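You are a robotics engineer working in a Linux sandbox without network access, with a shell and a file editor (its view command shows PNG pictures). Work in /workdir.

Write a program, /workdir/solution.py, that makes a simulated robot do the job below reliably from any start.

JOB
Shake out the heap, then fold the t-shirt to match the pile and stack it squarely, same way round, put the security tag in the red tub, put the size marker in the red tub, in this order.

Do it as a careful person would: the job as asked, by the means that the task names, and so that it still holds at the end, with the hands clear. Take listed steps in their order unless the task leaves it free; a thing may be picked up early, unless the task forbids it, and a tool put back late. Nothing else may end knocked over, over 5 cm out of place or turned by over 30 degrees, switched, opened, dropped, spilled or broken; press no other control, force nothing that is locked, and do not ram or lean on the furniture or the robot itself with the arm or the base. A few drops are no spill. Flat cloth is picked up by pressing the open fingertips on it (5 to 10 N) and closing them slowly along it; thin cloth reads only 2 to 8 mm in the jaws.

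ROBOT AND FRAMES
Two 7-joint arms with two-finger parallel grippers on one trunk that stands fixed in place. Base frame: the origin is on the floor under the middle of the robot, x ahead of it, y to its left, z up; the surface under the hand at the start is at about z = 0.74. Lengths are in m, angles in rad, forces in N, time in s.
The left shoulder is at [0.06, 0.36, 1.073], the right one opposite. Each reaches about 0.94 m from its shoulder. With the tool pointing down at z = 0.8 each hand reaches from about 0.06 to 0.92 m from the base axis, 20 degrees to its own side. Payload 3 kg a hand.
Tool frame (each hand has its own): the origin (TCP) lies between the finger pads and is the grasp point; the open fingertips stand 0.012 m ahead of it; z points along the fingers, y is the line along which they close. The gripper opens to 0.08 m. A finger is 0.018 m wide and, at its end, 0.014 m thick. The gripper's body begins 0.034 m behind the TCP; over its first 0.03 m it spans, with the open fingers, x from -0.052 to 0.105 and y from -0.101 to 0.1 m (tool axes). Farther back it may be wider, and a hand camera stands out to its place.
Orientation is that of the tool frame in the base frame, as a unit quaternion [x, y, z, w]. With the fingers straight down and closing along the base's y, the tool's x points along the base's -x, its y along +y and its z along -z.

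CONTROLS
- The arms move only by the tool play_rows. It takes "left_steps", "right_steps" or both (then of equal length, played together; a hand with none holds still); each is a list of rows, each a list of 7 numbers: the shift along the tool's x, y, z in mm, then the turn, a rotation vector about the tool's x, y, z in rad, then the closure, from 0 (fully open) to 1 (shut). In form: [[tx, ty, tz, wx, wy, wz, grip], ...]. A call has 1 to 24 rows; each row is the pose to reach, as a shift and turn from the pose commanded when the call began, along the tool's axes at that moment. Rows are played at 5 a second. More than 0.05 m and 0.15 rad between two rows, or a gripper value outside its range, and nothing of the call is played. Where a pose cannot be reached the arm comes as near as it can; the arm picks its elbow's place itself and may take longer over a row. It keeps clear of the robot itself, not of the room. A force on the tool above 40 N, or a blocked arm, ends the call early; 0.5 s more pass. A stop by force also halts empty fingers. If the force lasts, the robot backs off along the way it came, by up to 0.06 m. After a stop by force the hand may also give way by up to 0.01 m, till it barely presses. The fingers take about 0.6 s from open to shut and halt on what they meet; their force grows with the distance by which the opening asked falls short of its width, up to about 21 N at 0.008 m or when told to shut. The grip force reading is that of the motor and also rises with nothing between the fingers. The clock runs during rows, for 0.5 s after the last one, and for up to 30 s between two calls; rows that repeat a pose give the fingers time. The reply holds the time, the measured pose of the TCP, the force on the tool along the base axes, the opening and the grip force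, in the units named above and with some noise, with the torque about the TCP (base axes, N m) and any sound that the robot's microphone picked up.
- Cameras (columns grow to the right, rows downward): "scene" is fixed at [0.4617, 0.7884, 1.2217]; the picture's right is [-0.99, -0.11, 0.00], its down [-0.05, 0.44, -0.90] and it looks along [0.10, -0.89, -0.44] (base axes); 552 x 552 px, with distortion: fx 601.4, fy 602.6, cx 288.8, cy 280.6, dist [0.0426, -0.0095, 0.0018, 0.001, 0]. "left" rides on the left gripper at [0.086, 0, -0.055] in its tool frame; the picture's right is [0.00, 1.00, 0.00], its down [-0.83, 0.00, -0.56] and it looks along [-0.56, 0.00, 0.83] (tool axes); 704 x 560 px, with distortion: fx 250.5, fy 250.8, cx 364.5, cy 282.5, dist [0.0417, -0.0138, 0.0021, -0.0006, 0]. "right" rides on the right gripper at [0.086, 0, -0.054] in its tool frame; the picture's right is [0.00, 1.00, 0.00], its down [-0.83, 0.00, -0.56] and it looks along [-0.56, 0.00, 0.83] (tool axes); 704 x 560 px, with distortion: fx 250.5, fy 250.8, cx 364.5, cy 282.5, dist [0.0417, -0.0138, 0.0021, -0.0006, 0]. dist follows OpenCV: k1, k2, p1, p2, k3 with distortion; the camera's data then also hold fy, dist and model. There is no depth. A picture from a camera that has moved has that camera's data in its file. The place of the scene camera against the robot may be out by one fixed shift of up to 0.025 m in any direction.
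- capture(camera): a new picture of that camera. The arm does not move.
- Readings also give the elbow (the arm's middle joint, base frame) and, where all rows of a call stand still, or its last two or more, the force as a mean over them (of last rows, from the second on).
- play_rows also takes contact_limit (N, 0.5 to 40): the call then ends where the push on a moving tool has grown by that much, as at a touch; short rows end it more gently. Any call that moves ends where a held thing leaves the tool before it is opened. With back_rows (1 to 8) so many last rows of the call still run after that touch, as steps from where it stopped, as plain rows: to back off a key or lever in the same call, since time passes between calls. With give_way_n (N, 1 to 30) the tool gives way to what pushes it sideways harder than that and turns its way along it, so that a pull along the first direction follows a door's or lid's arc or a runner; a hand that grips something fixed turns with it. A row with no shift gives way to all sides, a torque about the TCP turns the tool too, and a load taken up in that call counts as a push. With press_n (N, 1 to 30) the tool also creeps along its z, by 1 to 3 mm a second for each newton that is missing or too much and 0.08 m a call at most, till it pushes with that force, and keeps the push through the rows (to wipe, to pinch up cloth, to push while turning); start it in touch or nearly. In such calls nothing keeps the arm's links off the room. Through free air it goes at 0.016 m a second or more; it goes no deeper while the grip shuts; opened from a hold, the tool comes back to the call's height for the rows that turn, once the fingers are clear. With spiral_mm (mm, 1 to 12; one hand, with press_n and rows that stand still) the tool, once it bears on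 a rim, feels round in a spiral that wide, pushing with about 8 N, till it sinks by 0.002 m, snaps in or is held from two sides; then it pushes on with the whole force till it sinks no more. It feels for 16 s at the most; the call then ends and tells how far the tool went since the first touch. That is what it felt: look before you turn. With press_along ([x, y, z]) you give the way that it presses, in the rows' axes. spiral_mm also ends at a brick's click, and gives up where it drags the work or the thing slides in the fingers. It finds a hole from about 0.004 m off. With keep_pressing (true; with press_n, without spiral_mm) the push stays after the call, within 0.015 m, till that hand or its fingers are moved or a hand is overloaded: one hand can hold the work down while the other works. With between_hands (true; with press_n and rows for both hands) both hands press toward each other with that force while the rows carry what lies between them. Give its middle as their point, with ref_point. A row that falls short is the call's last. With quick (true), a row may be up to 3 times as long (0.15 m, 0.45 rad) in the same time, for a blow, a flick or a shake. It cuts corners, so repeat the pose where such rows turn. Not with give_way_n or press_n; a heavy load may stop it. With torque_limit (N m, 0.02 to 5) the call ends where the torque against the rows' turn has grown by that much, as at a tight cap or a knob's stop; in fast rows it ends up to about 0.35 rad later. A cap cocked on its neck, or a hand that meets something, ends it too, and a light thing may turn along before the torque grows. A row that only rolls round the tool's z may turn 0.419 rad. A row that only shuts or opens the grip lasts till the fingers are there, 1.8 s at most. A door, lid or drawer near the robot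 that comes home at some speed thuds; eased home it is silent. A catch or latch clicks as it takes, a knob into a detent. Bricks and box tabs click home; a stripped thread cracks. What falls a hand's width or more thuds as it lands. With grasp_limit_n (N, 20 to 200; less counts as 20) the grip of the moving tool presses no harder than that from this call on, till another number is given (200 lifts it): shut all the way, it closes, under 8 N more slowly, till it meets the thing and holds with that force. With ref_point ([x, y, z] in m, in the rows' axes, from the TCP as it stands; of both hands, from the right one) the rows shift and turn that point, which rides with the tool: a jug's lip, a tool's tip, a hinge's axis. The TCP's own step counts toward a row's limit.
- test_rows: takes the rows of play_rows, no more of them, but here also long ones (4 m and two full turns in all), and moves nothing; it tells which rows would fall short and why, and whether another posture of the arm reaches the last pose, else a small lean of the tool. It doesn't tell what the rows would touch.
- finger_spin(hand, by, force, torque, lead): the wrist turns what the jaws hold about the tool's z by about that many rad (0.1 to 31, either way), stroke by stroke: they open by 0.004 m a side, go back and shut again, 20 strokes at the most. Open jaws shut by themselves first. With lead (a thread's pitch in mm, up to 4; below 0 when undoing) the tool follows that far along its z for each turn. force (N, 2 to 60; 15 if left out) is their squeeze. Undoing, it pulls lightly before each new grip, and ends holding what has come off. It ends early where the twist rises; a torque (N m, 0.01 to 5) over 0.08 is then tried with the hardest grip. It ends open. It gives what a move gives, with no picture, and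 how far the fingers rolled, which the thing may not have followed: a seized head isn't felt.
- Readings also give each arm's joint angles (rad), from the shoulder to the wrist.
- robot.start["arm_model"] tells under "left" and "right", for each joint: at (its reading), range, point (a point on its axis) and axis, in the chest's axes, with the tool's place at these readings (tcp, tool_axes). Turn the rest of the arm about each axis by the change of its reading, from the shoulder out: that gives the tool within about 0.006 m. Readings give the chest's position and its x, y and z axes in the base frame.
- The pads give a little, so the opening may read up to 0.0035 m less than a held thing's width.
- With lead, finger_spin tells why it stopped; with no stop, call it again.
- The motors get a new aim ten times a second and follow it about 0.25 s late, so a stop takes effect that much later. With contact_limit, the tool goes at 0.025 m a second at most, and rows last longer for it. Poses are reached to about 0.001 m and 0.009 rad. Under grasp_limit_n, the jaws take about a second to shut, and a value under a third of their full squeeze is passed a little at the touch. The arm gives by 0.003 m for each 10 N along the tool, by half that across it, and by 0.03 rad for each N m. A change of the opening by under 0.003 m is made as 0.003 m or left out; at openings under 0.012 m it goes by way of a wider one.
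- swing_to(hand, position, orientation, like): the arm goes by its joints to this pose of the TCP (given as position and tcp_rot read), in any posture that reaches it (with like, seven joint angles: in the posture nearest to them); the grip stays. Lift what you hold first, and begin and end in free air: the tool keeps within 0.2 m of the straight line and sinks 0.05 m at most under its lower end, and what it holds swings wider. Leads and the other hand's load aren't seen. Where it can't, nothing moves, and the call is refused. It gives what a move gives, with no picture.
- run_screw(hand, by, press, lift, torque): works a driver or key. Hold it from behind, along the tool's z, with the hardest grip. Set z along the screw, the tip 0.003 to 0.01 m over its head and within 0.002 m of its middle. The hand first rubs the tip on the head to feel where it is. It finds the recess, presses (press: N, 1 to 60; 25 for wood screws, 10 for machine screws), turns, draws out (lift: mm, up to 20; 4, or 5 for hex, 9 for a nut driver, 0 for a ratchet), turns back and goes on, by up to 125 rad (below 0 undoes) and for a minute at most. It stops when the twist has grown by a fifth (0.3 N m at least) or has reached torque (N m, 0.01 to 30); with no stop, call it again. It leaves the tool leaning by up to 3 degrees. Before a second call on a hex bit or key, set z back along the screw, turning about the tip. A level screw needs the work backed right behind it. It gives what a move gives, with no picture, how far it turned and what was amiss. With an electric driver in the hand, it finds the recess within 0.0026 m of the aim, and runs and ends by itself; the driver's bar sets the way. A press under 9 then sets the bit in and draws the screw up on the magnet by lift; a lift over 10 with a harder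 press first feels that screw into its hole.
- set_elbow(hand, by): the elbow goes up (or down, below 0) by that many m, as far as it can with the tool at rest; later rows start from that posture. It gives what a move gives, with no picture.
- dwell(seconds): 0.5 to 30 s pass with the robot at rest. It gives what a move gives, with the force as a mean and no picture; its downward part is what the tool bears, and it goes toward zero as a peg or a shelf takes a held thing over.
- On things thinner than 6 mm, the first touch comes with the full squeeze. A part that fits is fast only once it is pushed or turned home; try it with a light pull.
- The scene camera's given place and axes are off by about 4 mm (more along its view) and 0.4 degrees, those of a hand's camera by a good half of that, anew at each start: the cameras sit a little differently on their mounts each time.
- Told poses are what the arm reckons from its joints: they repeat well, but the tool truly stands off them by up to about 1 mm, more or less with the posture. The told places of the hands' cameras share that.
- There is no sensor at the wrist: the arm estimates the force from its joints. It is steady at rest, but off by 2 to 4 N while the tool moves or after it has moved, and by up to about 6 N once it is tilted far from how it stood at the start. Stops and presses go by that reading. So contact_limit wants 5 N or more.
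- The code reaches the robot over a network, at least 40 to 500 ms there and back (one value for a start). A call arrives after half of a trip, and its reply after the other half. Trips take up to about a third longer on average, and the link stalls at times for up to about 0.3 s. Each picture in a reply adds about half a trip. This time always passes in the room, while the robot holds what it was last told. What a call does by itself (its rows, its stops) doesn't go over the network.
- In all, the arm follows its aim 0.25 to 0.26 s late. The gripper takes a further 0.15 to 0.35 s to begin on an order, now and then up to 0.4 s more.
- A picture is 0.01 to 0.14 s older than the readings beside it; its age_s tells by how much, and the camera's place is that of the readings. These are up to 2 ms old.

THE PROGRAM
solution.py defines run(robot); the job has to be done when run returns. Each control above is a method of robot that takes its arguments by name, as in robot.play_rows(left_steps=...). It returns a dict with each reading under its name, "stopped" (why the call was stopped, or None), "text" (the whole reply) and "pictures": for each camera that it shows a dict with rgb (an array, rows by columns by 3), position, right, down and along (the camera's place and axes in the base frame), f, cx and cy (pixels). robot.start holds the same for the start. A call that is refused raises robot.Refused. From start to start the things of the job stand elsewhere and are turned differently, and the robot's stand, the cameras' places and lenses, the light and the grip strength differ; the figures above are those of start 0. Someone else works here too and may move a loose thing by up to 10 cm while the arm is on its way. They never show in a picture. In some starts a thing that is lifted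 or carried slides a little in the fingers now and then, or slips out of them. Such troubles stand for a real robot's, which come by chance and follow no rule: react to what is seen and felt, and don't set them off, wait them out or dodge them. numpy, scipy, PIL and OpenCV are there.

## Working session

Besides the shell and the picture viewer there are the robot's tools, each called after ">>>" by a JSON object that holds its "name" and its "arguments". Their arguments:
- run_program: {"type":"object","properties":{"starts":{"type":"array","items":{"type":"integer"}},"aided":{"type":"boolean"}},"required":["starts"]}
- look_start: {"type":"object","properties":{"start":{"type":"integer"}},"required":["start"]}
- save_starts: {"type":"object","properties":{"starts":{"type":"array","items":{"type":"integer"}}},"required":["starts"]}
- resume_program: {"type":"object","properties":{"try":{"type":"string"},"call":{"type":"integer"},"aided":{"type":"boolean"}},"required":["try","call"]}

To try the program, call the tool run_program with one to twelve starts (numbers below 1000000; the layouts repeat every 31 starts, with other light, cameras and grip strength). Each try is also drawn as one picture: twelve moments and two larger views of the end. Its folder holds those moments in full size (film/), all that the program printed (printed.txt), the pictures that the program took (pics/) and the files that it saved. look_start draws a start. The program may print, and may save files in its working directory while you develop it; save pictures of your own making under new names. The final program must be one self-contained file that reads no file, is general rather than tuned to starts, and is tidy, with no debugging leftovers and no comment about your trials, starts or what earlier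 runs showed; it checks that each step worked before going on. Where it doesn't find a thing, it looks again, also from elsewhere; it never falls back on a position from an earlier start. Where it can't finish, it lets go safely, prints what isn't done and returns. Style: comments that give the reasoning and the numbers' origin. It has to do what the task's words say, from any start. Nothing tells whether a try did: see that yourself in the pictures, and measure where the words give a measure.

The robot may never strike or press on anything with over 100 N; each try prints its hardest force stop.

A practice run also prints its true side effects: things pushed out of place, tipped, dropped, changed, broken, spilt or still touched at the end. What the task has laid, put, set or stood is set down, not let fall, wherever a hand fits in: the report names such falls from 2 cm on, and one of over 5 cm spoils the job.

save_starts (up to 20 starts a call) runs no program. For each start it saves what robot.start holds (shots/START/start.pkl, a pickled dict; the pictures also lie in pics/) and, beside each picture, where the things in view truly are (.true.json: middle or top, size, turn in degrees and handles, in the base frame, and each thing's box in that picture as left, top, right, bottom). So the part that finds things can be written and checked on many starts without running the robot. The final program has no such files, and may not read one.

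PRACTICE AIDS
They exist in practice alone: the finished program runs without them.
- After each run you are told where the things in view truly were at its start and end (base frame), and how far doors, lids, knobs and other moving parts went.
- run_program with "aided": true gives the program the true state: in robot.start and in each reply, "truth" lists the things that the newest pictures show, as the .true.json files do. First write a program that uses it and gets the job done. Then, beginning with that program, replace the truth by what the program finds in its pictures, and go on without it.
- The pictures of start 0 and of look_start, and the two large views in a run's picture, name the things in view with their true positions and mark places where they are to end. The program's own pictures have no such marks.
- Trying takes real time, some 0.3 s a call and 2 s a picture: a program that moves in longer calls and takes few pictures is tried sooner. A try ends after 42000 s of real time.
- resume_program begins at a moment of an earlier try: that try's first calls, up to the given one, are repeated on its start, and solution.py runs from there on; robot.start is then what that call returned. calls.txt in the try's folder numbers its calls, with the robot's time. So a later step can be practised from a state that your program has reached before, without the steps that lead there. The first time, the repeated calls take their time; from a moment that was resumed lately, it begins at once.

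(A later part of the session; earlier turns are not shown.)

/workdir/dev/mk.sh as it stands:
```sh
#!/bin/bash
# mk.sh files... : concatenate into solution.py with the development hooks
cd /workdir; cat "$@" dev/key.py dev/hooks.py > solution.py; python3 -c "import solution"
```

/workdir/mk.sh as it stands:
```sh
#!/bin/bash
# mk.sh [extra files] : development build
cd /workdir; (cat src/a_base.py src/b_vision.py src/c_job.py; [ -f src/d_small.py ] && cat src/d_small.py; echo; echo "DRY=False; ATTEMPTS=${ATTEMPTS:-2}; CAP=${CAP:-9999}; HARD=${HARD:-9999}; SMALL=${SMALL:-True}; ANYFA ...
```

>>> {"name": "run_program", "arguments": {"starts": [44,58], "aided": true}}

```text
start 44: the program ran to its end; ended at 91 s after 52 calls; force stops 0; side effects: none; picture: runs/056_start44/film.png
truly, at the start (base frame, m): blue t-shirt middle [0.669, 0.293, 0.77], its own corners (two of the hem, then the upper outer ends) [[0.598, 0.285, 0.742], [0.653, 0.291, 0.741], [0.705, 0.191, 0.741], [0.609, 0.368, 0.741]], the middle of its top edge [0.755, 0.266, 0.744], 20% lying open; security tag middle [0.596, -0.206, 0.749], turned -172.0 degrees; red tub top [0.626, -0.321, 0.743], turned 93.0 degrees; size marker middle [0.482, -0.253, 0.75], turned -22.0 degrees; red tub middle [0.626, -0.321, 0.762], turned 93.0 degrees; folded blue t-shirt middle [0.583, -0.065, 0.771], turned -84.0 degrees; rim block pack middle [0.545, -0.599, 0.802], turned -85.0 degrees; folded blue t-shirt middle [0.594, -0.057, 0.75], turned -87.0 degrees; lint sheet pack middle [0.615, -0.599, 0.807], turned -86.0 degrees; lint sheet pack middle [0.545, -0.682, 0.807], turned -85.0 degrees; display hook middle [0.735, -0.54, 0.807], turned -90.0 degrees; rim block pack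 middle [0.615, -0.682, 0.802], turned -94.0 degrees
truly, at the end (base frame, m): blue t-shirt middle [0.669, 0.293, 0.77], its own corners (two of the hem, then the upper outer ends) [[0.598, 0.285, 0.742], [0.653, 0.291, 0.741], [0.705, 0.191, 0.741], [0.609, 0.368, 0.741]], the middle of its top edge [0.755, 0.266, 0.744], 20% lying open; security tag middle [0.596, -0.206, 0.749], turned -172.0 degrees; red tub top [0.626, -0.321, 0.743], turned 93.0 degrees; size marker middle [0.482, -0.253, 0.75], turned -22.0 degrees; folded blue t-shirt middle [0.586, -0.063, 0.771], turned -83.0 degrees; folded blue t-shirt middle [0.597, -0.054, 0.75], turned -86.0 degrees; clothes basket middle [0.866, -0.087, 0.765], turned -91.0 degrees; red tub middle [0.626, -0.321, 0.762], turned 93.0 degrees; rim block pack middle [0.545, -0.599, 0.802], turned -85.0 degrees; lint sheet pack middle [0.615, -0.599, 0.807], turned -86.0 degrees

start 58: the program ran to its end; ended at 73 s after 51 calls; force stops 0; side effects: none; picture: runs/056_start58/film.png
truly, at the start (base frame, m): blue t-shirt middle [0.651, 0.468, 0.77], its own corners (two of the hem, then the upper outer ends) [[0.722, 0.476, 0.742], [0.666, 0.469, 0.741], [0.615, 0.569, 0.741], [0.711, 0.392, 0.741]], the middle of its top edge [0.564, 0.494, 0.744], 20% lying open; security tag middle [0.518, -0.095, 0.749], turned -92.0 degrees; red tub top [0.647, 0.01, 0.743], turned -88.0 degrees; size marker middle [0.548, -0.036, 0.75], turned -142.0 degrees; folded blue t-shirt middle [0.575, 0.213, 0.771], turned -82.0 degrees; folded blue t-shirt middle [0.586, 0.224, 0.75], turned -84.0 degrees; lint sheet pack middle [0.615, -0.399, 0.807], turned -86.0 degrees; rim block pack middle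 [0.545, -0.399, 0.802], turned -85.0 degrees; display hook middle [0.735, -0.34, 0.807], turned -90.0 degrees; display hook middle [0.735, -0.4, 0.807], turned -90.0 degrees; lint sheet pack middle [0.545, -0.482, 0.807], turned -85.0 degrees; rim block pack middle [0.615, -0.482, 0.802], turned -94.0 degrees; red tub middle [0.647, 0.01, 0.762], turned -88.0 degrees; display hook middle [0.735, -0.46, 0.807], turned -90.0 degrees; clothes basket middle [0.858, 0.074, 0.765], turned -89.0 degrees
truly, at the end (base frame, m): blue t-shirt middle [0.651, 0.468, 0.77], its own corners (two of the hem, then the upper outer ends) [[0.722, 0.476, 0.742], [0.666, 0.469, 0.741], [0.615, 0.569, 0.741], [0.711, 0.392, 0.741]], the middle of its top edge [0.564, 0.494, 0.744], 20% lying open; security tag middle [0.518, -0.095, 0.749], turned -92.0 degrees; red tub top [0.647, 0.01, 0.743], turned -88.0 degrees; size marker middle [0.548, -0.036, 0.75], turned -142.0 degrees; folded blue t-shirt middle [0.581, 0.216, 0.771], turned -80.0 degrees; folded blue t-shirt middle [0.591, 0.227, 0.75], turned -83.0 degrees; rim block pack middle [0.545, -0.399, 0.802], turned -85.0 degrees; red tub middle [0.647, 0.01, 0.762], turned -88.0 degrees; clothes basket middle [0.858, 0.074, 0.765], turned -89.0 degrees; lint sheet pack middle [0.615, -0.399, 0.807], turned -86.0 degrees; lint sheet pack middle [0.545, -0.482, 0.807], turned -85.0 degrees; rim block pack middle [0.615, -0.482, 0.802], turned -94.0 degrees; display hook middle [0.735, -0.34, 0.807], turned -90.0 degrees; display hook middle [0.735, -0.4, 0.807], turned -90.0 degrees; display hook middle [0.735, -0.46, 0.807], turned -90.0 degrees
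```

```bash
cd /workdir && for d in runs/056*; do echo == $d; grep -v picture $d/log.txt | tail -16 | cut -c1-110; grep "out of reach" $d/moves.txt | cut -c1-220; done; grep -h "press_n" runs/04[2468]*/moves.txt | grep "| l n5 " | sed 's/.*| l n5 \[\([^]]*\)\].*/\1/' | sort -t, -k2 -n | head -8; ATTEMPTS=1 SMALL=False HARD=430 CAP=200 ./mk.sh
```

```text
== runs/056_start44
[  35.5s c19 r22] ok take None
[  37.8s c22 r25] lifted 0.46 -0.07 0.228 0.17
[  49.4s c27 r32] hang {'own_corners': [[0.598, 0.285, 0.742], [0.653, 0.291, 0.741], [0.705, 0.191, 0.741], [
[  58.8s c34 r40] laid {'own_corners': [[0.598, 0.285, 0.742], [0.653, 0.291, 0.741], [0.705, 0.191, 0.741], [
[  69.1s c39 r45] wiped {'own_corners': [[0.598, 0.285, 0.742], [0.653, 0.291, 0.741], [0.705, 0.191, 0.741], 
[  69.1s c39 r45] ok drape None
[  78.3s c41 r49] ok collar None
[  81.8s c45 r53] seam 0.103 [0.    0.007]
[  81.8s c45 r53] stack None 0.205 0.17 0.94
[  86.7s c47 r56] stroke [ 0.57 -0.06] [0.02 0.01] 0.1
[  86.7s c47 r56] squared [0.017 0.01 ] 0.1
[  90.2s c51 r62] seam 0.105 [0.003 0.004]
[  90.2s c51 r62] stack None 0.205 0.17 0.93
[  90.2s c51 r62] stack None 0.205 0.17 0.93
[  90.2s c52 r63] end {'own_corners': [[0.598, 0.285, 0.742], [0.653, 0.291, 0.741], [0.705, 0.191, 0.741], [0
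[  90.2s c52 r63] ok flaw None
== runs/056_start58
[  31.7s c19 r20] ok take None
[  33.1s c22 r22] lifted 0.46 0.07 0.228 0.17
[  39.7s c26 r26] hang {'own_corners': [[0.722, 0.476, 0.742], [0.666, 0.469, 0.741], [0.615, 0.569, 0.741], [
[  46.9s c33 r33] laid {'own_corners': [[0.722, 0.476, 0.742], [0.666, 0.469, 0.741], [0.615, 0.569, 0.741], [
[  55.5s c38 r38] wiped {'own_corners': [[0.722, 0.476, 0.742], [0.666, 0.469, 0.741], [0.615, 0.569, 0.741], 
[  55.5s c38 r38] ok drape None
[  61.9s c40 r41] ok collar None
[  64.7s c44 r44] seam 0.087 [0.    0.007]
[  64.7s c44 r44] stack None 0.206 0.17 0.93
[  69.2s c46 r47] stroke [0.57 0.21] [0.02 0.01] 0.1
[  69.2s c46 r47] squared [0.016 0.011] 0.1
[  72.2s c50 r52] seam 0.085 [0.005 0.008]
[  72.2s c50 r52] stack None 0.205 0.169 0.93
[  72.2s c50 r52] stack None 0.205 0.169 0.93
[  72.2s c51 r52] end {'own_corners': [[0.722, 0.476, 0.742], [0.666, 0.469, 0.741], [0.615, 0.569, 0.741], [0
[  72.2s c51 r52] ok flaw None
0.6126, -0.06, 0.8008
0.6432, 0.0022, 0.8031
0.6142, 0.0413, 0.8017
0.6068, 0.0428, 0.8055
0.6005, 0.0738, 0.799
0.6013, 0.0753, 0.806
0.6067, 0.1217, 0.8013
0.6031, 0.1222, 0.8017
```

>>> {"name": "run_program", "arguments": {"starts": [218,220,221,226,229,230,231,235,236,242,243,247], "aided": true}}

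```text
start 218: the program ran to its end; ended at 288 s after 139 calls; force stops 0; side effects: none; picture: runs/057_start218/film.png
truly, at the start (base frame, m): blue t-shirt middle [0.668, 0.393, 0.77], its own corners (two of the hem, then the upper outer ends) [[0.598, 0.385, 0.742], [0.653, 0.391, 0.741], [0.705, 0.291, 0.741], [0.609, 0.468, 0.741]], the middle of its top edge [0.755, 0.366, 0.744], 20% lying open; security tag middle [0.482, -0.1, 0.749], turned -159.0 degrees; red tub top [0.653, -0.163, 0.743], turned -90.0 degrees; size marker middle [0.545, -0.14, 0.75], turned 71.0 degrees; folded blue t-shirt middle [0.571, 0.076, 0.771], turned -96.0 degrees; folded blue t-shirt middle [0.581, 0.074, 0.75], turned -98.0 degrees; red tub middle [0.653, -0.163, 0.762], turned -90.0 degrees; rim block pack middle [0.545, -0.499, 0.802], turned -85.0 degrees; lint sheet pack middle [0.615, -0.499, 0.807], turned -86.0 degrees; display hook middle [0.735, -0.44, 0.807], turned -90.0 degrees; lint sheet pack middle [0.545, -0.582, 0.807], turned -85.0 degrees; rim block pack middle [0.615, -0.582, 0.802], turned -94.0 degrees; display hook middle [0.735, -0.5, 0.807], turned -90.0 degrees
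truly, at the end (base frame, m): blue t-shirt middle [0.556, 0.068, 0.791], its own corners (two of the hem, then the upper outer ends) [[0.636, 0.115, 0.783], [0.614, 0.042, 0.793], [0.587, 0.073, 0.782], [0.515, 0.212, 0.741]], the middle of its top edge [0.658, 0.06, 0.783], 32% lying open; security tag middle [0.482, -0.1, 0.749], turned -159.0 degrees; red tub top [0.653, -0.163, 0.743], turned -90.0 degrees; size marker middle [0.545, -0.14, 0.75], turned 71.0 degrees; folded blue t-shirt middle [0.575, 0.066, 0.771], turned -101.0 degrees; folded blue t-shirt middle [0.584, 0.064, 0.75], turned -103.0 degrees; clothes basket middle [0.867, -0.017, 0.765], turned -94.0 degrees; red tub middle [0.653, -0.163, 0.762], turned -90.0 degrees; rim block pack middle [0.545, -0.499, 0.802], turned -85.0 degrees; lint sheet pack middle [0.615, -0.499, 0.807], turned -86.0 degrees; lint sheet pack middle [0.545, -0.582, 0.807], turned -85.0 degrees; rim block pack middle [0.615, -0.582, 0.802], turned -94.0 degrees; display hook middle [0.735, -0.44, 0.807], turned -90.0 degrees
Not done as asked: the shirt does not lie squarely on the pile.

start 220: the program ran to its end; ended at 265 s after 135 calls; force stops 0; side effects: none; picture: runs/057_start220/film.png
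truly, at the start (base frame, m): blue t-shirt middle [0.668, 0.493, 0.77], its own corners (two of the hem, then the upper outer ends) [[0.598, 0.485, 0.742], [0.653, 0.491, 0.741], [0.705, 0.391, 0.741], [0.609, 0.568, 0.741]], the middle of its top edge [0.755, 0.466, 0.744], 20% lying open; security tag middle [0.533, -0.047, 0.749], turned 75.0 degrees; red tub top [0.65, -0.057, 0.743], turned -85.0 degrees; size marker middle [0.549, -0.12, 0.75], turned -116.0 degrees; folded blue t-shirt middle [0.576, 0.174, 0.771], turned -79.0 degrees; folded blue t-shirt middle [0.587, 0.186, 0.75], turned -82.0 degrees; rim block pack middle [0.545, -0.399, 0.802], turned -85.0 degrees; lint sheet pack middle [0.615, -0.399, 0.807], turned -86.0 degrees; display hook middle [0.735, -0.34, 0.807], turned -90.0 degrees; lint sheet pack middle [0.545, -0.482, 0.807], turned -85.0 degrees; display hook middle [0.735, -0.4, 0.807], turned -90.0 degrees; rim block pack middle [0.615, -0.482, 0.802], turned -94.0 degrees; display hook middle [0.735, -0.46, 0.807], turned -90.0 degrees; red tub middle [0.65, -0.057, 0.762], turned -85.0 degrees; clothes basket middle [0.882, 0.107, 0.765], turned -87.0 degrees
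truly, at the end (base frame, m): blue t-shirt middle [0.569, 0.176, 0.794], its own corners (two of the hem, then the upper outer ends) [[0.657, 0.232, 0.783], [0.657, 0.152, 0.798], [0.583, 0.216, 0.795], [0.618, 0.225, 0.784]], the middle of its top edge [0.675, 0.194, 0.783], 27% lying open; security tag middle [0.533, -0.047, 0.749], turned 75.0 degrees; red tub top [0.65, -0.057, 0.743], turned -85.0 degrees; size marker middle [0.549, -0.12, 0.75], turned -116.0 degrees; folded blue t-shirt middle [0.575, 0.174, 0.771], turned -79.0 degrees; folded blue t-shirt middle [0.586, 0.186, 0.75], turned -82.0 degrees; rim block pack middle [0.545, -0.399, 0.802], turned -85.0 degrees; clothes basket middle [0.882, 0.107, 0.765], turned -87.0 degrees; red tub middle [0.65, -0.057, 0.762], turned -85.0 degrees; lint sheet pack middle [0.615, -0.399, 0.807], turned -86.0 degrees; lint sheet pack middle [0.545, -0.482, 0.807], turned -85.0 degrees; rim block pack middle [0.615, -0.482, 0.802], turned -94.0 degrees; display hook middle [0.735, -0.34, 0.807], turned -90.0 degrees; display hook middle [0.735, -0.4, 0.807], turned -90.0 degrees; display hook middle [0.735, -0.46, 0.807], turned -90.0 degrees

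start 221: the program ran to its end; ended at 276 s after 143 calls; force stops 0; side effects: none; picture: runs/057_start221/film.png
truly, at the start (base frame, m): blue t-shirt middle [0.668, 0.493, 0.77], its own corners (two of the hem, then the upper outer ends) [[0.598, 0.485, 0.742], [0.653, 0.491, 0.741], [0.705, 0.391, 0.741], [0.609, 0.568, 0.741]], the middle of its top edge [0.755, 0.466, 0.744], 20% lying open; security tag middle [0.517, -0.007, 0.751], turned -64.0 degrees; red tub top [0.577, -0.137, 0.743], turned -158.0 degrees; size marker middle [0.467, 0.004, 0.75], turned -133.0 degrees; folded blue t-shirt middle [0.567, 0.143, 0.771], turned -88.0 degrees; folded blue t-shirt middle [0.577, 0.148, 0.75], turned -90.0 degrees; red tub middle [0.577, -0.137, 0.762], turned -158.0 degrees; rim block pack middle [0.545, -0.399, 0.802], turned -85.0 degrees; lint sheet pack middle [0.615, -0.399, 0.807], turned -86.0 degrees; lint sheet pack middle [0.545, -0.482, 0.807], turned -85.0 degrees; display hook middle [0.735, -0.34, 0.807], turned -90.0 degrees; rim block pack middle [0.615, -0.482, 0.802], turned -94.0 degrees; display hook middle [0.735, -0.4, 0.807], turned -90.0 degrees; clothes basket middle [0.865, 0.026, 0.765], turned -90.0 degrees; display hook middle [0.735, -0.46, 0.807], turned -90.0 degrees
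truly, at the end (base frame, m): blue t-shirt middle [0.569, 0.143, 0.794], its own corners (two of the hem, then the upper outer ends) [[0.663, 0.199, 0.783], [0.633, 0.107, 0.787], [0.578, 0.164, 0.798], [0.611, 0.185, 0.785]], the middle of its top edge [0.676, 0.157, 0.785], 27% lying open; security tag middle [0.517, -0.007, 0.751], turned -64.0 degrees; red tub top [0.577, -0.137, 0.743], turned -158.0 degrees; size marker middle [0.467, 0.004, 0.75], turned -133.0 degrees; folded blue t-shirt middle [0.577, 0.148, 0.771], turned -85.0 degrees; folded blue t-shirt middle [0.588, 0.156, 0.75], turned -87.0 degrees; rim block pack middle [0.545, -0.399, 0.802], turned -85.0 degrees; clothes basket middle [0.865, 0.026, 0.765], turned -90.0 degrees; lint sheet pack middle [0.615, -0.399, 0.807], turned -86.0 degrees; lint sheet pack middle [0.545, -0.482, 0.807], turned -85.0 degrees; red tub middle [0.577, -0.137, 0.762], turned -158.0 degrees; rim block pack middle [0.615, -0.482, 0.802], turned -94.0 degrees; display hook middle [0.735, -0.34, 0.807], turned -90.0 degrees; display hook middle [0.735, -0.4, 0.807], turned -90.0 degrees; display hook middle [0.735, -0.46, 0.807], turned -90.0 degrees

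start 226: the program ran to its end; ended at 271 s after 137 calls; force stops 0; side effects: none; picture: runs/057_start226/film.png
truly, at the start (base frame, m): blue t-shirt middle [0.669, 0.493, 0.77], its own corners (two of the hem, then the upper outer ends) [[0.598, 0.485, 0.742], [0.653, 0.491, 0.741], [0.705, 0.391, 0.741], [0.609, 0.568, 0.741]], the middle of its top edge [0.756, 0.466, 0.744], 20% lying open; security tag middle [0.509, -0.034, 0.749], turned 153.0 degrees; red tub top [0.636, -0.013, 0.743], turned -88.0 degrees; size marker middle [0.552, -0.113, 0.75], turned -162.0 degrees; folded blue t-shirt middle [0.578, 0.186, 0.771], turned -84.0 degrees; folded blue t-shirt middle [0.59, 0.195, 0.75], turned -87.0 degrees; lint sheet pack middle [0.615, -0.399, 0.807], turned -86.0 degrees; rim block pack middle [0.545, -0.399, 0.802], turned -85.0 degrees; display hook middle [0.735, -0.34, 0.807], turned -90.0 degrees; display hook middle [0.735, -0.4, 0.807], turned -90.0 degrees; lint sheet pack middle [0.545, -0.482, 0.807], turned -86.0 degrees; red tub middle [0.636, -0.013, 0.762], turned -88.0 degrees; rim block pack middle [0.615, -0.482, 0.802], turned -94.0 degrees; display hook middle [0.735, -0.46, 0.807], turned -90.0 degrees
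truly, at the end (base frame, m): blue t-shirt middle [0.578, 0.186, 0.795], its own corners (two of the hem, then the upper outer ends) [[0.672, 0.227, 0.783], [0.655, 0.161, 0.787], [0.603, 0.227, 0.799], [0.607, 0.225, 0.782]], the middle of its top edge [0.664, 0.214, 0.811], 25% lying open; security tag middle [0.509, -0.034, 0.749], turned 153.0 degrees; red tub top [0.636, -0.013, 0.743], turned -88.0 degrees; size marker middle [0.552, -0.113, 0.75], turned -162.0 degrees; folded blue t-shirt middle [0.593, 0.192, 0.771], turned -86.0 degrees; folded blue t-shirt middle [0.605, 0.198, 0.75], turned -89.0 degrees; clothes basket middle [0.877, 0.115, 0.765], turned -91.0 degrees; rim block pack middle [0.545, -0.399, 0.802], turned -85.0 degrees; red tub middle [0.636, -0.013, 0.762], turned -88.0 degrees; lint sheet pack middle [0.615, -0.399, 0.807], turned -86.0 degrees; lint sheet pack middle [0.545, -0.482, 0.807], turned -86.0 degrees; rim block pack middle [0.615, -0.482, 0.802], turned -94.0 degrees; display hook middle [0.735, -0.34, 0.807], turned -90.0 degrees; display hook middle [0.735, -0.4, 0.807], turned -90.0 degrees; display hook middle [0.735, -0.46, 0.807], turned -90.0 degrees

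start 229: the program ran to its end; ended at 264 s after 133 calls; force stops 0; side effects: none; picture: runs/057_start229/film.png
truly, at the start (base frame, m): blue t-shirt middle [0.668, 0.393, 0.77], its own corners (two of the hem, then the upper outer ends) [[0.598, 0.385, 0.742], [0.653, 0.391, 0.741], [0.705, 0.291, 0.741], [0.609, 0.468, 0.741]], the middle of its top edge [0.755, 0.366, 0.744], 20% lying open; security tag middle [0.481, -0.128, 0.749], turned -18.0 degrees; red tub top [0.643, -0.15, 0.743], turned -79.0 degrees; size marker middle [0.53, -0.204, 0.75], turned -53.0 degrees; folded blue t-shirt middle [0.569, 0.121, 0.771], turned -91.0 degrees; folded blue t-shirt middle [0.579, 0.123, 0.75], turned -94.0 degrees; red tub middle [0.643, -0.15, 0.762], turned -79.0 degrees; rim block pack middle [0.545, -0.499, 0.802], turned -85.0 degrees; lint sheet pack middle [0.615, -0.499, 0.807], turned -86.0 degrees; display hook middle [0.735, -0.44, 0.807], turned -90.0 degrees; clothes basket middle [0.874, 0.017, 0.765], turned -85.0 degrees; lint sheet pack middle [0.545, -0.582, 0.807], turned -85.0 degrees
truly, at the end (base frame, m): blue t-shirt middle [0.575, 0.123, 0.792], its own corners (two of the hem, then the upper outer ends) [[0.685, 0.215, 0.756], [0.642, 0.078, 0.786], [0.598, 0.138, 0.782], [0.62, 0.183, 0.783]], the middle of its top edge [0.675, 0.108, 0.773], 30% lying open; security tag middle [0.481, -0.128, 0.749], turned -18.0 degrees; red tub top [0.643, -0.15, 0.743], turned -79.0 degrees; size marker middle [0.53, -0.204, 0.75], turned -53.0 degrees; folded blue t-shirt middle [0.556, 0.117, 0.771], turned -89.0 degrees; folded blue t-shirt middle [0.566, 0.121, 0.75], turned -92.0 degrees; clothes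 basket middle [0.874, 0.017, 0.765], turned -85.0 degrees; red tub middle [0.643, -0.15, 0.762], turned -79.0 degrees; rim block pack middle [0.545, -0.499, 0.802], turned -85.0 degrees; lint sheet pack middle [0.615, -0.499, 0.807], turned -86.0 degrees; lint sheet pack middle [0.545, -0.582, 0.807], turned -85.0 degrees; rim block pack middle [0.615, -0.582, 0.802], turned -94.0 degrees; display hook middle [0.735, -0.44, 0.807], turned -90.0 degrees
Not done as asked: the shirt does not lie squarely on the pile.

start 230: the program ran to its end; ended at 274 s after 140 calls; force stops 0; side effects: none; picture: runs/057_start230/film.png
truly, at the start (base frame, m): blue t-shirt middle [0.669, 0.293, 0.77], its own corners (two of the hem, then the upper outer ends) [[0.598, 0.285, 0.742], [0.653, 0.291, 0.741], [0.705, 0.191, 0.741], [0.609, 0.368, 0.741]], the middle of its top edge [0.755, 0.266, 0.744], 20% lying open; security tag middle [0.596, -0.206, 0.749], turned -172.0 degrees; red tub top [0.626, -0.321, 0.743], turned 93.0 degrees; size marker middle [0.482, -0.253, 0.75], turned -22.0 degrees; rim block pack middle [0.545, -0.599, 0.802], turned -85.0 degrees; lint sheet pack middle [0.615, -0.599, 0.807], turned -86.0 degrees; red tub middle [0.626, -0.321, 0.762], turned 93.0 degrees; lint sheet pack middle [0.545, -0.682, 0.807], turned -85.0 degrees; folded blue t-shirt middle [0.583, -0.065, 0.771], turned -84.0 degrees; display hook middle [0.735, -0.54, 0.807], turned -90.0 degrees; rim block pack middle [0.615, -0.682, 0.802], turned -94.0 degrees; folded blue t-shirt middle [0.594, -0.057, 0.75], turned -87.0 degrees; display hook middle [0.735, -0.6, 0.807], turned -90.0 degrees; display hook middle [0.735, -0.66, 0.807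], turned -90.0 degrees
truly, at the end (base frame, m): blue t-shirt middle [0.582, -0.062, 0.795], its own corners (two of the hem, then the upper outer ends) [[0.663, -0.013, 0.783], [0.665, -0.084, 0.798], [0.597, -0.034, 0.796], [0.614, -0.039, 0.782]], the middle of its top edge [0.689, -0.032, 0.783], 26% lying open; security tag middle [0.596, -0.206, 0.749], turned -172.0 degrees; red tub top [0.626, -0.321, 0.743], turned 93.0 degrees; size marker middle [0.482, -0.253, 0.75], turned -22.0 degrees; folded blue t-shirt middle [0.58, -0.065, 0.771], turned -86.0 degrees; folded blue t-shirt middle [0.592, -0.058, 0.75], turned -88.0 degrees; clothes basket middle [0.866, -0.087, 0.765], turned -91.0 degrees; red tub middle [0.626, -0.321, 0.762], turned 93.0 degrees; rim block pack middle [0.545, -0.599, 0.802], turned -85.0 degrees; lint sheet pack middle [0.615, -0.599, 0.807], turned -86.0 degrees

start 231: the program ran to its end; ended at 264 s after 138 calls; force stops 0; side effects: none; picture: runs/057_start231/film.png
truly, at the start (base frame, m): blue t-shirt middle [0.669, 0.293, 0.77], its own corners (two of the hem, then the upper outer ends) [[0.598, 0.285, 0.742], [0.653, 0.291, 0.741], [0.705, 0.191, 0.741], [0.609, 0.368, 0.741]], the middle of its top edge [0.756, 0.266, 0.744], 20% lying open; security tag middle [0.482, -0.199, 0.749], turned 93.0 degrees; red tub top [0.655, -0.248, 0.743], turned -81.0 degrees; size marker middle [0.552, -0.274, 0.75], turned 7.0 degrees; folded blue t-shirt middle [0.582, -0.05, 0.771], turned -85.0 degrees; folded blue t-shirt middle [0.594, -0.042, 0.75], turned -87.0 degrees; rim block pack middle [0.545, -0.599, 0.802], turned -85.0 degrees; lint sheet pack middle [0.615, -0.599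, 0.807], turned -86.0 degrees; display hook middle [0.735, -0.54, 0.807], turned -90.0 degrees; red tub middle [0.655, -0.248, 0.762], turned -81.0 degrees; clothes basket middle [0.885, -0.124, 0.765], turned -83.0 degrees; lint sheet pack middle [0.545, -0.682, 0.807], turned -86.0 degrees; display hook middle [0.735, -0.6, 0.807], turned -90.0 degrees; rim block pack middle [0.615, -0.682, 0.802], turned -94.0 degrees; display hook middle [0.735, -0.66, 0.807], turned -90.0 degrees
truly, at the end (base frame, m): blue t-shirt middle [0.582, -0.061, 0.792], its own corners (two of the hem, then the upper outer ends) [[0.657, -0.007, 0.783], [0.666, -0.09, 0.786], [0.602, -0.024, 0.79], [0.599, -0.059, 0.783]], the middle of its top edge [0.688, -0.038, 0.782], 29% lying open; security tag middle [0.482, -0.199, 0.749], turned 91.0 degrees; red tub top [0.655, -0.248, 0.743], turned -81.0 degrees; size marker middle [0.552, -0.274, 0.75], turned 7.0 degrees; folded blue t-shirt middle [0.575, -0.046, 0.771], turned -87.0 degrees; folded blue t-shirt middle [0.587, -0.04, 0.75], turned -89.0 degrees; red tub middle [0.655, -0.248, 0.762], turned -81.0 degrees; clothes basket middle [0.885, -0.124, 0.765], turned -83.0 degrees; rim block pack middle [0.545, -0.599, 0.802], turned -85.0 degrees; lint sheet pack middle [0.615, -0.599, 0.807], turned -86.0 degrees
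Not done as asked: the shirt does not lie squarely on the pile.

start 235: the program ran to its end; ended at 308 s after 160 calls; force stops 0; side effects: none; picture: runs/057_start235/film.png
truly, at the start (base frame, m): blue t-shirt middle [0.668, 0.443, 0.77], its own corners (two of the hem, then the upper outer ends) [[0.598, 0.435, 0.742], [0.653, 0.441, 0.741], [0.705, 0.341, 0.741], [0.609, 0.518, 0.741]], the middle of its top edge [0.755, 0.416, 0.744], 20% lying open; security tag middle [0.549, -0.125, 0.749], turned -131.0 degrees; red tub top [0.657, -0.056, 0.743], turned -90.0 degrees; size marker middle [0.485, -0.137, 0.75], turned 103.0 degrees; folded blue t-shirt middle [0.586, 0.181, 0.771], turned -96.0 degrees; lint sheet pack middle [0.615, -0.449, 0.807], turned -86.0 degrees; rim block pack middle [0.545, -0.449, 0.802], turned -85.0 degrees; folded blue t-shirt middle [0.596, 0.178, 0.75], turned -99.0 degrees; lint sheet pack middle [0.545, -0.532, 0.807], turned -85.0 degrees; display hook middle [0.735, -0.39, 0.807], turned -90.0 degrees; rim block pack middle [0.615, -0.532, 0.802], turned -94.0 degrees; display hook middle [0.735, -0.45, 0.807], turned -90.0 degrees; display hook middle [0.735, -0.51, 0.807], turned -90.0 degrees; red tub middle [0.657, -0.056, 0.762], turned -90.0 degrees
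truly, at the end (base frame, m): blue t-shirt middle [0.581, 0.182, 0.795], its own corners (two of the hem, then the upper outer ends) [[0.681, 0.197, 0.783], [0.66, 0.119, 0.8], [0.609, 0.199, 0.799], [0.6, 0.235, 0.785]], the middle of its top edge [0.687, 0.179, 0.783], 26% lying open; security tag middle [0.549, -0.125, 0.749], turned -131.0 degrees; red tub top [0.657, -0.056, 0.743], turned -90.0 degrees; size marker middle [0.485, -0.137, 0.75], turned 103.0 degrees; folded blue t-shirt middle [0.59, 0.181, 0.771], turned -97.0 degrees; folded blue t-shirt middle [0.6, 0.178, 0.75], turned -99.0 degrees; clothes basket middle [0.88, 0.066, 0.765], turned -93.0 degrees; red tub middle [0.657, -0.056, 0.762], turned -90.0 degrees; rim block pack middle [0.545, -0.449, 0.802], turned -85.0 degrees; lint sheet pack middle [0.615, -0.449, 0.807], turned -86.0 degrees; lint sheet pack middle [0.545, -0.532, 0.807], turned -85.0 degrees; rim block pack middle [0.615, -0.532, 0.802], turned -94.0 degrees; display hook middle [0.735, -0.39, 0.807], turned -90.0 degrees; display hook middle [0.735, -0.45, 0.807], turned -90.0 degrees

start 236: the program ran to its end; ended at 253 s after 129 calls; force stops 0; side effects: none; picture: runs/057_start236/film.png
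truly, at the start (base frame, m): blue t-shirt middle [0.668, 0.393, 0.77], its own corners (two of the hem, then the upper outer ends) [[0.598, 0.385, 0.742], [0.653, 0.391, 0.741], [0.705, 0.291, 0.741], [0.609, 0.468, 0.741]], the middle of its top edge [0.755, 0.366, 0.744], 20% lying open; security tag middle [0.46, -0.074, 0.749], turned -141.0 degrees; red tub top [0.595, -0.131, 0.743], turned -83.0 degrees; size marker middle [0.49, -0.17, 0.75], turned -12.0 degrees; rim block pack middle [0.545, -0.499, 0.802], turned -85.0 degrees; lint sheet pack middle [0.615, -0.499, 0.807], turned -86.0 degrees; lint sheet pack middle [0.545, -0.582, 0.807], turned -85.0 degrees; folded blue t-shirt middle [0.582, 0.079, 0.771], turned -90.0 degrees; display hook middle [0.735, -0.44, 0.807], turned -90.0 degrees; rim block pack middle [0.615, -0.582, 0.802], turned -94.0 degrees; red tub middle [0.595, -0.131, 0.762], turned -83.0 degrees; folded blue t-shirt middle [0.592, 0.083, 0.75], turned -92.0 degrees; display hook middle [0.735, -0.5, 0.807], turned -90.0 degrees; display hook middle [0.735, -0.56, 0.807], turned -90.0 degrees
truly, at the end (base frame, m): blue t-shirt middle [0.558, 0.083, 0.795], its own corners (two of the hem, then the upper outer ends) [[0.659, 0.094, 0.789], [0.639, 0.028, 0.795], [0.575, 0.123, 0.801], [0.593, 0.117, 0.783]], the middle of its top edge [0.667, 0.093, 0.79], 24% lying open; security tag middle [0.46, -0.074, 0.749], turned -141.0 degrees; red tub top [0.595, -0.131, 0.743], turned -83.0 degrees; size marker middle [0.49, -0.17, 0.75], turned -12.0 degrees; folded blue t-shirt middle [0.582, 0.079, 0.771], turned -90.0 degrees; folded blue t-shirt middle [0.592, 0.083, 0.75], turned -92.0 degrees; clothes basket middle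 [0.871, 0.003, 0.765], turned -86.0 degrees; red tub middle [0.595, -0.131, 0.762], turned -83.0 degrees; rim block pack middle [0.545, -0.499, 0.802], turned -85.0 degrees; lint sheet pack middle [0.615, -0.499, 0.807], turned -86.0 degrees; lint sheet pack middle [0.545, -0.582, 0.807], turned -85.0 degrees; rim block pack middle [0.615, -0.582, 0.802], turned -94.0 degrees; display hook middle [0.735, -0.44, 0.807], turned -90.0 degrees
Not done as asked: the shirt does not lie squarely on the pile.

start 242: the program ran to its end; ended at 280 s after 135 calls; force stops 0; side effects: none; picture: runs/057_start242/film.png
truly, at the start (base frame, m): blue t-shirt middle [0.668, 0.393, 0.77], its own corners (two of the hem, then the upper outer ends) [[0.598, 0.385, 0.742], [0.653, 0.391, 0.741], [0.705, 0.291, 0.741], [0.609, 0.468, 0.741]], the middle of its top edge [0.755, 0.366, 0.744], 20% lying open; security tag middle [0.478, -0.032, 0.749], turned 176.0 degrees; red tub top [0.639, -0.142, 0.743], turned -66.0 degrees; size marker middle [0.518, -0.125, 0.75], turned 57.0 degrees; folded blue t-shirt middle [0.578, 0.12, 0.771], turned -88.0 degrees; folded blue t-shirt middle [0.588, 0.125, 0.75], turned -91.0 degrees; rim block pack middle [0.545, -0.499, 0.802], turned -85.0 degrees; lint sheet pack middle [0.615, -0.499, 0.807], turned -86.0 degrees; red tub middle [0.639, -0.142, 0.762], turned -66.0 degrees; display hook middle [0.735, -0.44, 0.807], turned -90.0 degrees; lint sheet pack middle [0.545, -0.582, 0.807], turned -85.0 degrees; rim block pack middle [0.615, -0.582, 0.802], turned -94.0 degrees; display hook middle [0.735, -0.5, 0.807], turned -90.0 degrees
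truly, at the end (base frame, m): blue t-shirt middle [0.567, 0.127, 0.795], its own corners (two of the hem, then the upper outer ends) [[0.647, 0.156, 0.785], [0.655, 0.066, 0.796], [0.587, 0.156, 0.796], [0.603, 0.159, 0.782]], the middle of its top edge [0.684, 0.135, 0.783], 27% lying open; security tag middle [0.478, -0.032, 0.749], turned 176.0 degrees; red tub top [0.639, -0.142, 0.743], turned -66.0 degrees; size marker middle [0.518, -0.125, 0.75], turned 57.0 degrees; folded blue t-shirt middle [0.573, 0.121, 0.771], turned -87.0 degrees; folded blue t-shirt middle [0.584, 0.127, 0.75], turned -89.0 degrees; clothes basket middle [0.878, 0.012, 0.765], turned -87.0 degrees; red tub middle [0.639, -0.142, 0.762], turned -66.0 degrees; rim block pack middle [0.545, -0.499, 0.802], turned -85.0 degrees; lint sheet pack middle [0.615, -0.499, 0.807], turned -86.0 degrees; lint sheet pack middle [0.545, -0.582, 0.807], turned -85.0 degrees; rim block pack middle [0.615, -0.582, 0.802], turned -94.0 degrees; display hook middle [0.735, -0.44, 0.807], turned -90.0 degrees

start 243: the program ran to its end; ended at 300 s after 148 calls; force stops 0; side effects: none; picture: runs/057_start243/film.png
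truly, at the start (base frame, m): blue t-shirt middle [0.668, 0.393, 0.77], its own corners (two of the hem, then the upper outer ends) [[0.598, 0.385, 0.742], [0.653, 0.391, 0.741], [0.705, 0.291, 0.741], [0.609, 0.468, 0.741]], the middle of its top edge [0.755, 0.366, 0.744], 20% lying open; security tag middle [0.52, -0.115, 0.749], turned 163.0 degrees; red tub top [0.647, -0.145, 0.743], turned -93.0 degrees; size marker middle [0.513, -0.182, 0.75], turned -146.0 degrees; folded blue t-shirt middle [0.58, 0.041, 0.771], turned -89.0 degrees; folded blue t-shirt middle [0.59, 0.045, 0.75], turned -91.0 degrees; red tub middle [0.647, -0.145, 0.762], turned -93.0 degrees; lint sheet pack middle [0.615, -0.499, 0.807], turned -86.0 degrees; rim block pack middle [0.545, -0.499, 0.802], turned -85.0 degrees; display hook middle [0.735, -0.44, 0.807], turned -90.0 degrees; display hook middle [0.735, -0.5, 0.807], turned -90.0 degrees; lint sheet pack middle [0.545, -0.582, 0.807], turned -85.0 degrees; rim block pack middle [0.615, -0.582, 0.802], turned -94.0 degrees; display hook middle [0.735, -0.56, 0.807], turned -90.0 degrees
truly, at the end (base frame, m): blue t-shirt middle [0.571, 0.039, 0.792], its own corners (two of the hem, then the upper outer ends) [[0.665, 0.103, 0.783], [0.655, -0.001, 0.792], [0.591, 0.073, 0.786], [0.609, 0.025, 0.783]], the middle of its top edge [0.678, 0.041, 0.783], 28% lying open; security tag middle [0.52, -0.115, 0.749], turned 163.0 degrees; red tub top [0.647, -0.145, 0.743], turned -93.0 degrees; size marker middle [0.513, -0.182, 0.75], turned -146.0 degrees; folded blue t-shirt middle [0.582, 0.039, 0.771], turned -89.0 degrees; folded blue t-shirt middle [0.592, 0.043, 0.75], turned -92.0 degrees; red tub middle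 [0.647, -0.145, 0.762], turned -93.0 degrees; clothes basket middle [0.876, 0.006, 0.765], turned -97.0 degrees; rim block pack middle [0.545, -0.499, 0.802], turned -85.0 degrees; lint sheet pack middle [0.615, -0.499, 0.807], turned -86.0 degrees; lint sheet pack middle [0.545, -0.582, 0.807], turned -85.0 degrees; rim block pack middle [0.615, -0.582, 0.802], turned -94.0 degrees; display hook middle [0.735, -0.44, 0.807], turned -90.0 degrees

start 247: the program ran to its end; ended at 255 s after 135 calls; force stops 0; side effects: none; picture: runs/057_start247/film.png
truly, at the start (base frame, m): blue t-shirt middle [0.668, 0.393, 0.77], its own corners (two of the hem, then the upper outer ends) [[0.598, 0.385, 0.742], [0.653, 0.391, 0.741], [0.705, 0.291, 0.741], [0.609, 0.468, 0.741]], the middle of its top edge [0.755, 0.366, 0.744], 20% lying open; security tag middle [0.465, -0.202, 0.749], turned -20.0 degrees; red tub top [0.672, -0.149, 0.743], turned -95.0 degrees; size marker middle [0.5, -0.15, 0.75], turned 107.0 degrees; lint sheet pack middle [0.615, -0.499, 0.807], turned -86.0 degrees; rim block pack middle [0.545, -0.499, 0.802], turned -85.0 degrees; display hook middle [0.735, -0.44, 0.807], turned -90.0 degrees; display hook middle [0.735, -0.5, 0.807], turned -90.0 degrees; red tub middle [0.672, -0.149, 0.762], turned -95.0 degrees; lint sheet pack middle [0.545, -0.582, 0.807], turned -85.0 degrees; rim block pack middle [0.615, -0.582, 0.802], turned -94.0 degrees; folded blue t-shirt middle [0.563, 0.09, 0.771], turned -88.0 degrees; display hook middle [0.735, -0.56, 0.807], turned -90.0 degrees; folded blue t-shirt middle [0.573, 0.095, 0.75], turned -91.0 degrees
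truly, at the end (base frame, m): blue t-shirt middle [0.56, 0.095, 0.794], its own corners (two of the hem, then the upper outer ends) [[0.66, 0.137, 0.783], [0.648, 0.063, 0.783], [0.568, 0.124, 0.794], [0.588, 0.123, 0.782]], the middle of its top edge [0.668, 0.104, 0.783], 27% lying open; security tag middle [0.465, -0.202, 0.749], turned -20.0 degrees; red tub top [0.672, -0.149, 0.743], turned -95.0 degrees; size marker middle [0.5, -0.15, 0.75], turned 107.0 degrees; folded blue t-shirt middle [0.567, 0.092, 0.771], turned -88.0 degrees; folded blue t-shirt middle [0.577, 0.097, 0.75], turned -91.0 degrees; red tub middle [0.672, -0.149, 0.762], turned -95.0 degrees; clothes basket middle [0.889, -0.058, 0.765], turned -89.0 degrees; rim block pack middle [0.545, -0.499, 0.802], turned -85.0 degrees; lint sheet pack middle [0.615, -0.499, 0.807], turned -86.0 degrees; lint sheet pack middle [0.545, -0.582, 0.807], turned -85.0 degrees; rim block pack middle [0.615, -0.582, 0.802], turned -94.0 degrees; display hook middle [0.735, -0.44, 0.807], turned -90.0 degrees
```

```bash
cd /workdir; ls; ls runs | tail -15; wc -l src/*.py; cat mk.sh final.sh
```

```text
dev
final.sh
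mk.sh
pics
runs
shots
solution.py
src
start0
055_start398
056_start44
056_start58
057_start218
057_start220
057_start221
057_start226
057_start229
057_start230
057_start231
057_start235
057_start236
057_start242
057_start243
057_start247
  298 src/a_base.py
  279 src/b_vision.py
  823 src/c_job.py
  171 src/d_small.py
   13 src/dry.py
    3 src/dry2.py
   10 src/dry3.py
   40 src/x.py
   63 src/z_dev.py
 1700 total
#!/bin/bash
# mk.sh [extra files] : development build
cd /workdir; (cat src/a_base.py src/b_vision.py src/c_job.py; [ -f src/d_small.py ] && cat src/d_small.py; echo; echo "DRY=False; ATTEMPTS=${ATTEMPTS:-2}; CAP=${CAP:-9999}; HARD=${HARD:-9999}; SMALL=${SMALL:-True}; ANYFACE=${ANYFACE:-False}; VARS=dict(${VARS:-[]})"; cat /dev/null "$@" src/z_dev.py) > solution.py; python3 -c "import solution"
#!/bin/bash
# final build: one self-contained file without the #dev lines
cd /workdir; cat src/a_base.py src/b_vision.py src/c_job.py src/d_small.py | grep -v '#dev$' > solution.py
python3 -c "import solution"; awk 'length>120{print FILENAME": "FNR" too long"}' solution.py; grep -n "DRY\|ANYFACE\|SMALL\b\|T_[a-z]\|[^.]log(" solution.py; wc -l solution.py
python3 - <<'P'
import ast,builtins
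t=ast.parse(open('/workdir/solution.py').read())
store={n.id for n in ast.walk(t) if isinstance(n,ast.Name) and not isinstance(n.ctx,ast.Load)}|{n.name for n in ast.walk(t) if isinstance(n,(ast.FunctionDef,ast.ClassDef,ast.ExceptHandler))}|{n.arg for n in ast.walk(t) if isinstance(n,ast.arg)}|{(a.asname or a.name) for n in ast.walk(t) if isinstance(n,(ast.Import,ast.ImportFrom)) for a in n.names}
load={n.id for n in ast.walk(t) if isinstance(n,ast.Name) and isinstance(n.ctx,ast.Load)}
attr={n.attr for n in ast.walk(t) if isinstance(n,ast.Attribute) and isinstance(n.ctx,ast.Load)}
print('undefined',load-store-set(dir(builtins))); print('unused',{s for s in store-load-attr if s}-{'_','run','__init__'})
P
```

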